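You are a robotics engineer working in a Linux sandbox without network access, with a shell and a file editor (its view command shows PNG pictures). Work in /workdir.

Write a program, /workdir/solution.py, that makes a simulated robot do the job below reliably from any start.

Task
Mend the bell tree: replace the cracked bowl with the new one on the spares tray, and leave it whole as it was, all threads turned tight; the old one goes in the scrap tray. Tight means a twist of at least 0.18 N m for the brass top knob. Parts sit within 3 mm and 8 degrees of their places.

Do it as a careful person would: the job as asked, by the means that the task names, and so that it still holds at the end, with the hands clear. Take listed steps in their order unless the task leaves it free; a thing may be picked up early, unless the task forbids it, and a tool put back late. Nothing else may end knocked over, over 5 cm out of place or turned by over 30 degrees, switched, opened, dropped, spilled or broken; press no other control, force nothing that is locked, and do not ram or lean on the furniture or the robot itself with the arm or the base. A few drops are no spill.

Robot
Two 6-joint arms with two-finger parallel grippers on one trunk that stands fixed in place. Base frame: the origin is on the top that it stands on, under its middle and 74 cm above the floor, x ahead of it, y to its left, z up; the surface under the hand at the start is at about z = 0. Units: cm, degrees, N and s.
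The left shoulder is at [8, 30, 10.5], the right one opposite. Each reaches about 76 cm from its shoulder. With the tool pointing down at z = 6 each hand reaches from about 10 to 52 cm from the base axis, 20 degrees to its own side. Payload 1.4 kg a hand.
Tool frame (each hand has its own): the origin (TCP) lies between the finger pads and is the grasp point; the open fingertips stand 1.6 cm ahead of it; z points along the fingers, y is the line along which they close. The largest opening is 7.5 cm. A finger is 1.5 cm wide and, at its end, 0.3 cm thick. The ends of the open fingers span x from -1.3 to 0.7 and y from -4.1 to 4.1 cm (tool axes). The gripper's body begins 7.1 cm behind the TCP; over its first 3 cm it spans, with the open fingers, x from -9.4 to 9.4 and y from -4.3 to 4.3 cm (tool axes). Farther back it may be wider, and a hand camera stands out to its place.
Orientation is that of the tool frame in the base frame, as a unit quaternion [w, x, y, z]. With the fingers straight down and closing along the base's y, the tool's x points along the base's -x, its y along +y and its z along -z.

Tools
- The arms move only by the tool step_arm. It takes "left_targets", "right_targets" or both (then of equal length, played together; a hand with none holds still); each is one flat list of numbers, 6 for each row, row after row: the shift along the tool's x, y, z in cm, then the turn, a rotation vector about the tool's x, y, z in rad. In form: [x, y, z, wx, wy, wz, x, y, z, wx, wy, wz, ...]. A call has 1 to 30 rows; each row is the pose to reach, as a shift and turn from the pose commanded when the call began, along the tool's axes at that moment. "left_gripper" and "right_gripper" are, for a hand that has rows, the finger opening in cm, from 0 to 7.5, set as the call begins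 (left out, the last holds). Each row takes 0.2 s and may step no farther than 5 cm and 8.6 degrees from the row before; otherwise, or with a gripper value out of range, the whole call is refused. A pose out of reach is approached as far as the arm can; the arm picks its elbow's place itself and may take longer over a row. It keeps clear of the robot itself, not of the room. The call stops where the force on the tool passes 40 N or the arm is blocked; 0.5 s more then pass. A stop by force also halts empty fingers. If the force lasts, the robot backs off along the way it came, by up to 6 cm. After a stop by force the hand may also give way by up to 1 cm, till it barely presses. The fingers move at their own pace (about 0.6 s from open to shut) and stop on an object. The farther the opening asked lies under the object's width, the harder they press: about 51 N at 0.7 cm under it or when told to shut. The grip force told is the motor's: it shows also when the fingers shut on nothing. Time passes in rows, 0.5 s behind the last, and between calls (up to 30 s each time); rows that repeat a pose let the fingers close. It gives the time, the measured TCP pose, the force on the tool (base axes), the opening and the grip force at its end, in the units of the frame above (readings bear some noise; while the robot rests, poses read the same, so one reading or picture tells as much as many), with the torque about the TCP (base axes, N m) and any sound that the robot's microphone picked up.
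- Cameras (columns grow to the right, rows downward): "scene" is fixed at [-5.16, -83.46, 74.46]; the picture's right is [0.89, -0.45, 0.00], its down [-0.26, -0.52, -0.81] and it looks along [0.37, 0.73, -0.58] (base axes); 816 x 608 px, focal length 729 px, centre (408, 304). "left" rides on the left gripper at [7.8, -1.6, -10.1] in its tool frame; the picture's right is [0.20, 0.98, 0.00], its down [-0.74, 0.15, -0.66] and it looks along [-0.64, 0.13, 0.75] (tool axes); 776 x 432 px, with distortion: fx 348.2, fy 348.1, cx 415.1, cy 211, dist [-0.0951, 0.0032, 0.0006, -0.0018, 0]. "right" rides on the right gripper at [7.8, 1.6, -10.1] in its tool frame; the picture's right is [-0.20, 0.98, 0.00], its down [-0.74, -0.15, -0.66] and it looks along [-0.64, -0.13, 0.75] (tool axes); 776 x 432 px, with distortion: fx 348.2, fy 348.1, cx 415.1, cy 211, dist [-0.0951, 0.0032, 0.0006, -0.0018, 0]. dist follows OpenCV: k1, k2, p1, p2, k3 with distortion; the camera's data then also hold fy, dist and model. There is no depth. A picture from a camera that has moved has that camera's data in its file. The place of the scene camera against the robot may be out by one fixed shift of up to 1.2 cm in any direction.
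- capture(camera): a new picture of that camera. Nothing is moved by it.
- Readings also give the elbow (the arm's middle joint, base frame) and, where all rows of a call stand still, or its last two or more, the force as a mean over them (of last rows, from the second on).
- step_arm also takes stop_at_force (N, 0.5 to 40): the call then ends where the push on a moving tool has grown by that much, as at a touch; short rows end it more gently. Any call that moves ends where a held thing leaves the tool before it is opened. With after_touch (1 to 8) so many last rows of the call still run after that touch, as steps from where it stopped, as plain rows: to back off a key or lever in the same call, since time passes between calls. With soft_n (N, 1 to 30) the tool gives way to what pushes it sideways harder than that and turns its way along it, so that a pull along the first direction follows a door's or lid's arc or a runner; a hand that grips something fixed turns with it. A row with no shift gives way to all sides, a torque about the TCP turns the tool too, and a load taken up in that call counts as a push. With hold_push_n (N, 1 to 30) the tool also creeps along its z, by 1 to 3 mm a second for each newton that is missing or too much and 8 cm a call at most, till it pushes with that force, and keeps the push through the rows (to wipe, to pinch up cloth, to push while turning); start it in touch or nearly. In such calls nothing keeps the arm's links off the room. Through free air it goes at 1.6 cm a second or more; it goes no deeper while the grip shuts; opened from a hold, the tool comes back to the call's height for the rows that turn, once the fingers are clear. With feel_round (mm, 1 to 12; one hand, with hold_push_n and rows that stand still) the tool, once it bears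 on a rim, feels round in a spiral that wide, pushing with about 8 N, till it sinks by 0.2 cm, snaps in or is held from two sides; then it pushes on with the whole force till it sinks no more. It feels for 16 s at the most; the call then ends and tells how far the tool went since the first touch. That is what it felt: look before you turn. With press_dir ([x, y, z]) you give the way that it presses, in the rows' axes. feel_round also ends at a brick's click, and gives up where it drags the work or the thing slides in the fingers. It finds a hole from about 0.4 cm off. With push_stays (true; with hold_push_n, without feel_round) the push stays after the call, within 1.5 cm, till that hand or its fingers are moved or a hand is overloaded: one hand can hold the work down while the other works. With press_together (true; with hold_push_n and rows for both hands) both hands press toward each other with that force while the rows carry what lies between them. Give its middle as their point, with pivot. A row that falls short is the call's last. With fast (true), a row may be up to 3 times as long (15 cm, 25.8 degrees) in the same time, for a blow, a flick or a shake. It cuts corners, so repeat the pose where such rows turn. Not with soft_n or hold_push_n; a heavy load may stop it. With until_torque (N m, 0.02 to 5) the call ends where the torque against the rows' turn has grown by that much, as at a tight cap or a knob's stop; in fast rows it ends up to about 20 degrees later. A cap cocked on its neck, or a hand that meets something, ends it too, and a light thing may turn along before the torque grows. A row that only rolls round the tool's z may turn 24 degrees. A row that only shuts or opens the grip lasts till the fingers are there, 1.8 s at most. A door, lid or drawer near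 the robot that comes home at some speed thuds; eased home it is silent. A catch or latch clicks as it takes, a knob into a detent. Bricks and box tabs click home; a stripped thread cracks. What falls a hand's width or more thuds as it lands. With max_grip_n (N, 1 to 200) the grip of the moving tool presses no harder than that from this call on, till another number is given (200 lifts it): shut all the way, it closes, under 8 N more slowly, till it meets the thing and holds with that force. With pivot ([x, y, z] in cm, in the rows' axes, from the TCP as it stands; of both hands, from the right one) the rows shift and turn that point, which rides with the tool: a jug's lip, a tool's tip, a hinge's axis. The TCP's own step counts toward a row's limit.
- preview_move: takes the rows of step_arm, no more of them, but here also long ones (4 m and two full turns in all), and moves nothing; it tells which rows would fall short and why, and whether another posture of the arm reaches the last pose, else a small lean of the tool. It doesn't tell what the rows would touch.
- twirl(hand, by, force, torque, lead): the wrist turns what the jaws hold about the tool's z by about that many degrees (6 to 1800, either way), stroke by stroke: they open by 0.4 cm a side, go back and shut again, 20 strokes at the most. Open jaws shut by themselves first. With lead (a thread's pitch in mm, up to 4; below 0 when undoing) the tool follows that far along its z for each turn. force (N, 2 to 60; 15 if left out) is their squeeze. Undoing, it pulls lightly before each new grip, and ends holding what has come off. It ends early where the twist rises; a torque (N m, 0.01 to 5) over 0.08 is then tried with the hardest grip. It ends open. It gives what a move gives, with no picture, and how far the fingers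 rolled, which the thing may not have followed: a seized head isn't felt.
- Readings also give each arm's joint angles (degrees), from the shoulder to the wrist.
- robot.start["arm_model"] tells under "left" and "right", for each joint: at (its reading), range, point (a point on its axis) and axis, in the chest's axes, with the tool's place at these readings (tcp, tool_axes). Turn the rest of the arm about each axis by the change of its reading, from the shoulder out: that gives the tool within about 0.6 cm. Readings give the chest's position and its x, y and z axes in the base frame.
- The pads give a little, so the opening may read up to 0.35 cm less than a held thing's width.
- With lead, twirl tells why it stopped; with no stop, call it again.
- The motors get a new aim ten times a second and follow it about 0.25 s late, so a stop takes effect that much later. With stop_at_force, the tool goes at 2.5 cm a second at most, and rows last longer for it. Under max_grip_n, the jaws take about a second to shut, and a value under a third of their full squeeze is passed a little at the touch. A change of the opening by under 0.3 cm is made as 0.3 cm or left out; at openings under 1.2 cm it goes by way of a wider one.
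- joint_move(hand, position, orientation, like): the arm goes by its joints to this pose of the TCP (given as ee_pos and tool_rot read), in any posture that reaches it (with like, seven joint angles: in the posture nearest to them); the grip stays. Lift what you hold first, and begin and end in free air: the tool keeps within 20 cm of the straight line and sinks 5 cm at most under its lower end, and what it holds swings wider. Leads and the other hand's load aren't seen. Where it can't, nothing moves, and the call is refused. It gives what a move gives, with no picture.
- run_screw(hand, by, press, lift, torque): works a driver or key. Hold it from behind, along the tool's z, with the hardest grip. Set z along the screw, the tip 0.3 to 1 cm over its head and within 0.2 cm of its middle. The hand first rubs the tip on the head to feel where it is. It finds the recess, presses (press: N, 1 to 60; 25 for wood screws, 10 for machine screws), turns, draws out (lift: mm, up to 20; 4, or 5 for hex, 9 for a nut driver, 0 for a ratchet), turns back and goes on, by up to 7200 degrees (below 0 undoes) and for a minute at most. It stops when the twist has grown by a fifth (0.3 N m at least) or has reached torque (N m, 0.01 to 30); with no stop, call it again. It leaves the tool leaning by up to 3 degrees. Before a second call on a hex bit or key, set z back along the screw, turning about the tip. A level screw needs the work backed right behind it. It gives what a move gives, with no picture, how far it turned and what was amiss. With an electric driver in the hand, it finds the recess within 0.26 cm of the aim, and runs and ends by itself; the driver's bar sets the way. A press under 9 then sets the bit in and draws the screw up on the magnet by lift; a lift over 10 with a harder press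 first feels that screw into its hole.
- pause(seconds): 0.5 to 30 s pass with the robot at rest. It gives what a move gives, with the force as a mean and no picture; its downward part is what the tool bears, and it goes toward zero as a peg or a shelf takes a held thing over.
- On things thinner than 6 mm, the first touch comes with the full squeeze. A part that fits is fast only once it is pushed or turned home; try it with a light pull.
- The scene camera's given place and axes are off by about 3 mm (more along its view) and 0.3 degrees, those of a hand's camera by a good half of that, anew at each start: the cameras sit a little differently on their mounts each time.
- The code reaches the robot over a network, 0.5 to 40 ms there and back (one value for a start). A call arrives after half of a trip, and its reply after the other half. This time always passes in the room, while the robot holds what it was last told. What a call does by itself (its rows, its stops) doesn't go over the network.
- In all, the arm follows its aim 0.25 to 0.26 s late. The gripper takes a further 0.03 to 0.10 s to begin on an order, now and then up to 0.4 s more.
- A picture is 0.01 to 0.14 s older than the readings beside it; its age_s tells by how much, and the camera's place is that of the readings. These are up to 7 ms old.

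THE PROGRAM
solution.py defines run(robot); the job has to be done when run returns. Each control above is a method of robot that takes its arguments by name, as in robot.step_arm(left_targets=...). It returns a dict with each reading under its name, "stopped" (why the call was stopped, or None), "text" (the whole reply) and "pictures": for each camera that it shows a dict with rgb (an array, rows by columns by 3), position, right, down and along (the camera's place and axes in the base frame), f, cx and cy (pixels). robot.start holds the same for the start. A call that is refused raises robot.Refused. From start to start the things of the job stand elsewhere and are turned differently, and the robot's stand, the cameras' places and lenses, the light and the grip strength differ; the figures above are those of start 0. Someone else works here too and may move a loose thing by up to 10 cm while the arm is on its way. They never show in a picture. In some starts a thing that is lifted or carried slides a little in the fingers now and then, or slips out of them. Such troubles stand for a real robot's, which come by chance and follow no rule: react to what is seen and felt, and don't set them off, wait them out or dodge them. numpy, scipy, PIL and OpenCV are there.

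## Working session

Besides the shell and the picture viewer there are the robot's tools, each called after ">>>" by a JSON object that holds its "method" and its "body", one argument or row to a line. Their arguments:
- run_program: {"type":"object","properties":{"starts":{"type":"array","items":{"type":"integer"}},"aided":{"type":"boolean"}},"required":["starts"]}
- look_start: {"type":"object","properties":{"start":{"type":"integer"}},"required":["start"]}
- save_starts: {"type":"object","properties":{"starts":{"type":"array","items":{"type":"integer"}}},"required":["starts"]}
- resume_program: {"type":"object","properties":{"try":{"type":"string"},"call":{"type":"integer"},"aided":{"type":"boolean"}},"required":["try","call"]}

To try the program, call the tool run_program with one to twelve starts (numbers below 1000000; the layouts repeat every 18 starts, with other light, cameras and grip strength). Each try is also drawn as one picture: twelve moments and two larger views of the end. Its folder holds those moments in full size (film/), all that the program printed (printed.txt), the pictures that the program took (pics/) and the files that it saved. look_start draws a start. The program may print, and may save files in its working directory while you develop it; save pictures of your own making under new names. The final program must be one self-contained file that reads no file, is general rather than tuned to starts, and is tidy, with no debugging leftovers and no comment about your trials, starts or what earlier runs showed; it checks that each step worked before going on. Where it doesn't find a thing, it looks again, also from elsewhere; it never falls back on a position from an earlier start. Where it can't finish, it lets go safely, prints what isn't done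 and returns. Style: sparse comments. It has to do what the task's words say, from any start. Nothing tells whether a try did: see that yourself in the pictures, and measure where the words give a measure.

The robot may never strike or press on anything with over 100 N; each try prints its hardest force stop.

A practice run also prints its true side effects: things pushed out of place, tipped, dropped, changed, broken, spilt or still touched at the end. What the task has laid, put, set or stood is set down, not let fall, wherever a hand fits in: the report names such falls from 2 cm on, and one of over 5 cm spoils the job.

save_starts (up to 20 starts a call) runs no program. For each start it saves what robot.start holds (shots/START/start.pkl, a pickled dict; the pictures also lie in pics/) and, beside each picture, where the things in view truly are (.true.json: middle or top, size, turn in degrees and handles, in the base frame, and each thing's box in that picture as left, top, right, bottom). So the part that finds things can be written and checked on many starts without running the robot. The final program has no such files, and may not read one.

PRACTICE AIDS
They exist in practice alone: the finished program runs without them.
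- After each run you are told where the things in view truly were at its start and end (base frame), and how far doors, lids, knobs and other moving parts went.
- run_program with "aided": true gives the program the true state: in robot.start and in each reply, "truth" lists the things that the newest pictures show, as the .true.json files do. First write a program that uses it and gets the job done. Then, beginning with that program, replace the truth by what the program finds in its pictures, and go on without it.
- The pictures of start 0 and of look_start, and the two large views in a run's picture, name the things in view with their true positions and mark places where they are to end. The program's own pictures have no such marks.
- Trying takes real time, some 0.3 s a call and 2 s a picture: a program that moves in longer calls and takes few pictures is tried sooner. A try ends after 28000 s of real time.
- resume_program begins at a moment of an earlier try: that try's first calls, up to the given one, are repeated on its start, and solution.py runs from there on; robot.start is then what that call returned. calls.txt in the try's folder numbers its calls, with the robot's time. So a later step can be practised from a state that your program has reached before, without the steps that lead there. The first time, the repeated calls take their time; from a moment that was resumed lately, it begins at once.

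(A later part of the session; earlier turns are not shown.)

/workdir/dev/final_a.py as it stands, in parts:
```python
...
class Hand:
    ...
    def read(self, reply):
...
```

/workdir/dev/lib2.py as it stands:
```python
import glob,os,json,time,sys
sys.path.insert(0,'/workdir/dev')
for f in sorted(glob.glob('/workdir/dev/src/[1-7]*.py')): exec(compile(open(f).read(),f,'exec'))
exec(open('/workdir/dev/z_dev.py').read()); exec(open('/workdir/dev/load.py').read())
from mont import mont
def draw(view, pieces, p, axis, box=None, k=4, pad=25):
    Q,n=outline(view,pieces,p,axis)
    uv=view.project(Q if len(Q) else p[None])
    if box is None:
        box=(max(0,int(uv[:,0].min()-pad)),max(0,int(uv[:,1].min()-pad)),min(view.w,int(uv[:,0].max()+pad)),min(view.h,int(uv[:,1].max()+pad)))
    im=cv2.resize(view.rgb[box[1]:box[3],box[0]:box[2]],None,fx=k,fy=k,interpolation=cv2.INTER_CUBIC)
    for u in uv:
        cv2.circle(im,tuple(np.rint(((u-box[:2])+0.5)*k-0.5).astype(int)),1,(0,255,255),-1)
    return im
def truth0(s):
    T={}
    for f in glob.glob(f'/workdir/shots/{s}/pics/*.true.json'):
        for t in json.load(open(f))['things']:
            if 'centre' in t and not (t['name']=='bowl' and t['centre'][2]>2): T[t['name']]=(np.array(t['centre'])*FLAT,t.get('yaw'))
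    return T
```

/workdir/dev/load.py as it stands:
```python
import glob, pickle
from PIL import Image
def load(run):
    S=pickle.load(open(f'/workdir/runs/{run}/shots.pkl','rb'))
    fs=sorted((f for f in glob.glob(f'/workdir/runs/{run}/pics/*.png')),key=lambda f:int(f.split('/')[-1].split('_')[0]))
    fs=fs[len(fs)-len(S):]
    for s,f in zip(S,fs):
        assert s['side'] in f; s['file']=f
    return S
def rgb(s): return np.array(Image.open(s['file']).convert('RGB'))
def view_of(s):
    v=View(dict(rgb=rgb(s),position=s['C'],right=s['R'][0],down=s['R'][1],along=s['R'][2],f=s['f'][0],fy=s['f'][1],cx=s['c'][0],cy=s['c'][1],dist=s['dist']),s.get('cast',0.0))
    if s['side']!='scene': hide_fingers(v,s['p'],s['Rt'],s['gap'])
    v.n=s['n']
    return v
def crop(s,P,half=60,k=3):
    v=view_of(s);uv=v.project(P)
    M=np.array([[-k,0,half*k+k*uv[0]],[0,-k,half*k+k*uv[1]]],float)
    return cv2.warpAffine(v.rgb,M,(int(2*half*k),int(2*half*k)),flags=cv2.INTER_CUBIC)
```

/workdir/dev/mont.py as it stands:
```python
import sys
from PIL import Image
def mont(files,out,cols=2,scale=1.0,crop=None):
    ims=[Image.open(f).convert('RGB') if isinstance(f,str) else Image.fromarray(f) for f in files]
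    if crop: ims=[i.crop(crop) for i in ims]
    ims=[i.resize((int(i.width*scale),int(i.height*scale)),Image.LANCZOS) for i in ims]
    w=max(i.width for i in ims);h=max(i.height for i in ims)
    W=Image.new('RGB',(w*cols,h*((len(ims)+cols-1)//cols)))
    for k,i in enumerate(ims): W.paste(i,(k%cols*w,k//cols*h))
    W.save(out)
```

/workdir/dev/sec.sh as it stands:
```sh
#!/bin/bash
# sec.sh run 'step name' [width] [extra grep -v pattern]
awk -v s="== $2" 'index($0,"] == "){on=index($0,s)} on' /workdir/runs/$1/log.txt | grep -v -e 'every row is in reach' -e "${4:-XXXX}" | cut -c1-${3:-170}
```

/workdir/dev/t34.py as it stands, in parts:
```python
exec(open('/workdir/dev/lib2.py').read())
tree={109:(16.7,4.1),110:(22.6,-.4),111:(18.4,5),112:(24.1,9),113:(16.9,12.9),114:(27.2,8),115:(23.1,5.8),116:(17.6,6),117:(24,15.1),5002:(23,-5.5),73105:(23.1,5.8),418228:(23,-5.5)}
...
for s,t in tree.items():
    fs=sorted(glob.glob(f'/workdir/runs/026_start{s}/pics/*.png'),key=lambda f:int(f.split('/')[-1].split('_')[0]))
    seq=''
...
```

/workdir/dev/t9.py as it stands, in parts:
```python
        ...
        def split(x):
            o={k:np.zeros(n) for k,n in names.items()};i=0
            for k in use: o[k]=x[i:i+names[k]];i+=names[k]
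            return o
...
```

View /workdir/pics/z.png

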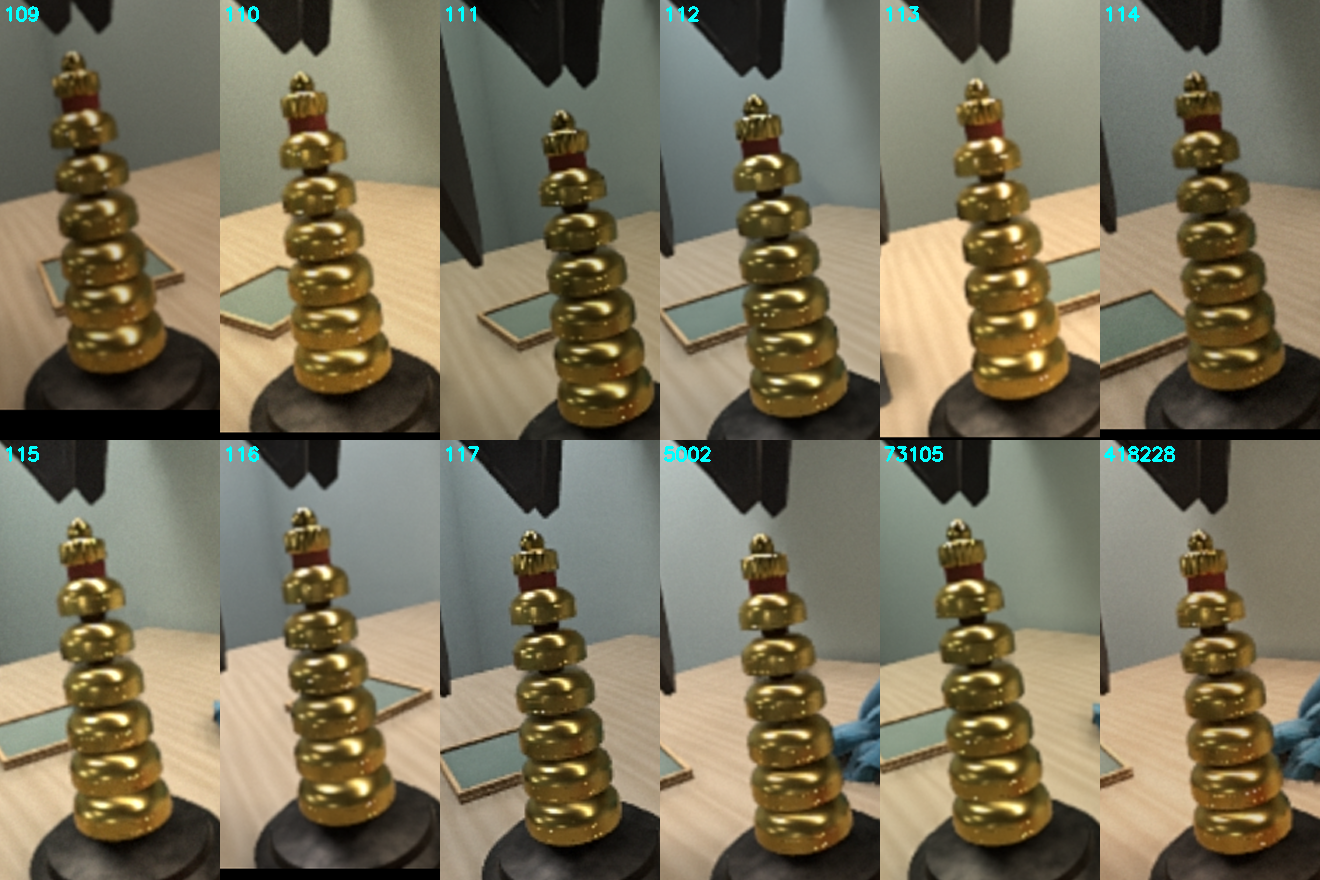

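```bash
cd /workdir/dev; cat > t35.py <<'E'
exec(open('/workdir/dev/lib2.py').read())
ims=[]
for s,ns in ((115,(73,74,76,78)),(110,(82,83)),(73105,(87,88))):
    fs=sorted(glob.glob(f'/workdir/runs/026_start{s}/pics/*.png'),key=lambda f:int(f.split('/')[-1].split('_')[0]))
    for n in ns:
        im=cv2.resize(np.array(Image.open(fs[n]).convert('RGB')),(560,312)); cv2.putText(im,'%d %s'%(s,fs[n].split('/')[-1]),(3,20),0,.6,(0,255,255),2); ims.append(im)
mont(ims,'/workdir/pics/z.png',2)
E
python3 t35.py; awk '/capture/{n++} n>=70 && n<=72' ../runs/026_start115/calls.txt | tr '\n' ';'; echo; ./sec.sh 025_start103 'putting on bowl 6' 260 | sed -n 6,14p
```

```text
315 364.7 s capture;316 364.9 s preview_move;317 365.0 s preview_move;318 368.5 s step_arm;319 368.5 s capture;320 370.0 s step_arm;321 370.0 s capture;322 370.8 s step_arm;323 371.5 s step_arm;324 372.3 s step_arm;325 374.2 s step_arm;326 375.3 s step_arm;327 376.6 s step_arm;328 377.4 s step_arm;329 380.5 s step_arm;330 380.5 s preview_move;331 382.4 s step_arm;
[395 446 1040s]   shot 89 left putting on bowl 6
[395 446 1040s]   fit bowl 6 [32.7  44.87 -0.26] [ 0.6 -0. ] score 0.74 hue 0.96 sup 51.98
[396 447 1041s]     mv l [32.4  44.7   1.57] err [ 0.05 -0.06  0.22] [ 0.1 -0.2  0. ] F [-0.5  0.   2.6] Tz 0.01 gap 5.78 0.0
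[397 448 1042s]     mv l [32.4  44.7   1.57] err [ 0.01 -0.05  0.11] [ 0.2 -0.3  0. ] F [-0.3 -1.   3.1] Tz 0.05 gap 5.78 0.1
[398 450 1044s]     mv l [32.4  44.7   1.57] err [-0.03  0.01  0.1 ] [ 0.3 -0.2 -0. ] F [-1.5 -0.5  1.8] Tz -0.01 gap 3.72 27.7
[399 451 1045s]     mv l [32.4  44.7   5.07] err [-0.19 -0.08 -0.51] [-0.2  0.7  0. ] F [ 0.6 -0.9 -3.5] Tz 0.03 gap 3.72 27.9
[401 453 1048s]     mv l [15.68  4.6  24.  ] err [ 19.    21.27 -11.74] [ 0.1  0.2 49.1] F [ 1.9  1.2 -1.6] Tz -0.02 gap 0.68 0.0 stopped in row 7 (left hand): the held thing left the tool; the commanded pose is now the measured one
[401 453 1048s] NOTE lost ['  File "solution.py", line 698, in travel']
[402 455 1049s]     mv l [34.69 25.87 12.26] err [-0.03  0.02 -0.03] [-0.   0.1  0.1] F [-0.7  0.2  0.4] Tz 0.0 gap 5.78 0.1
```

View /workdir/pics/z.png

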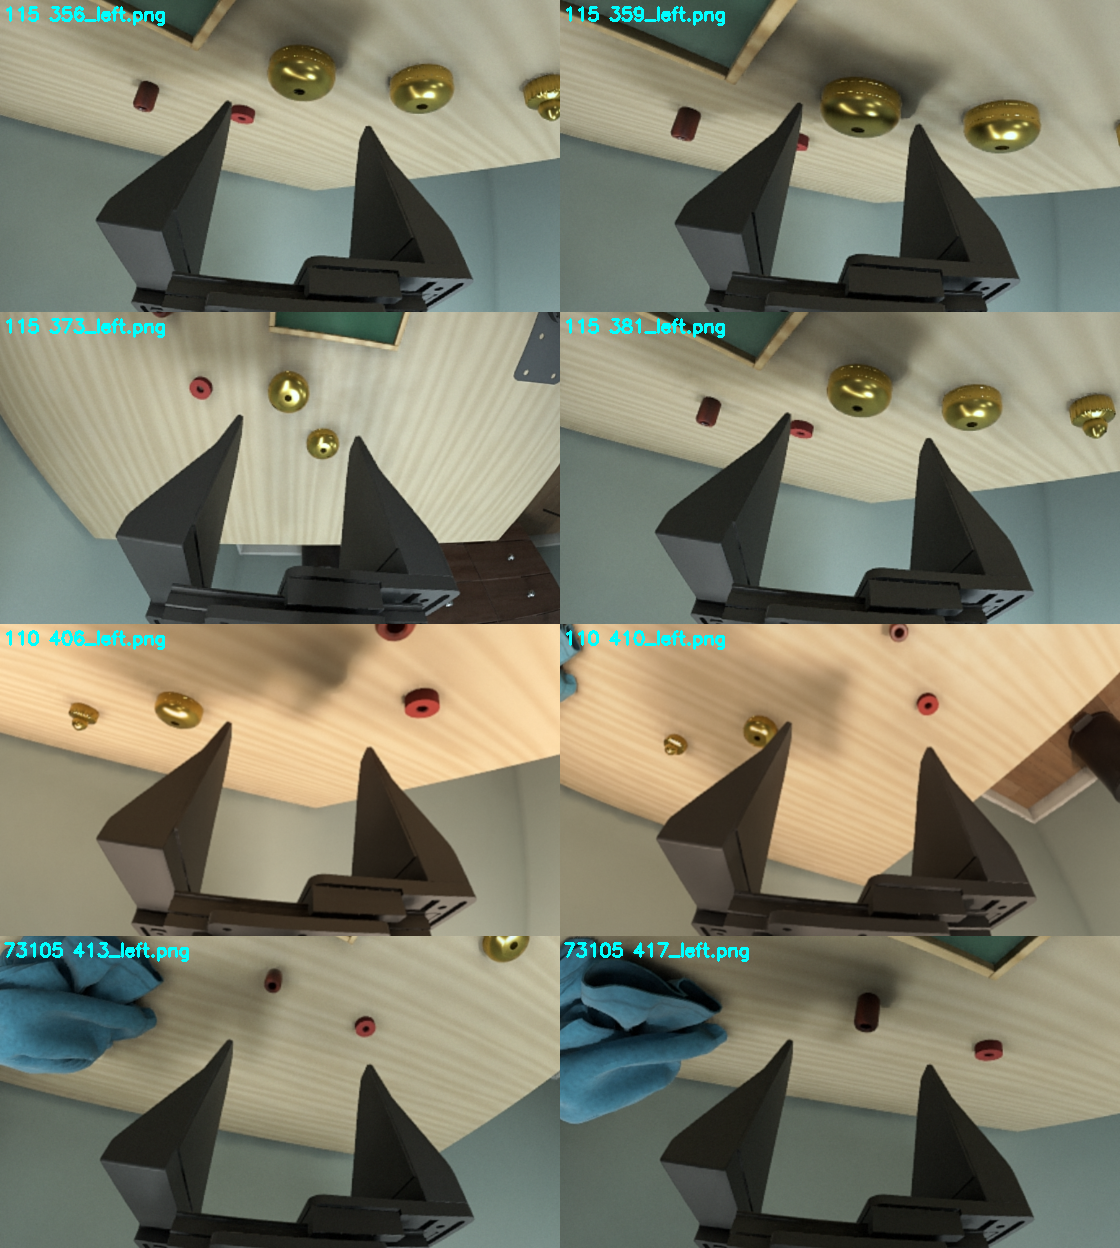

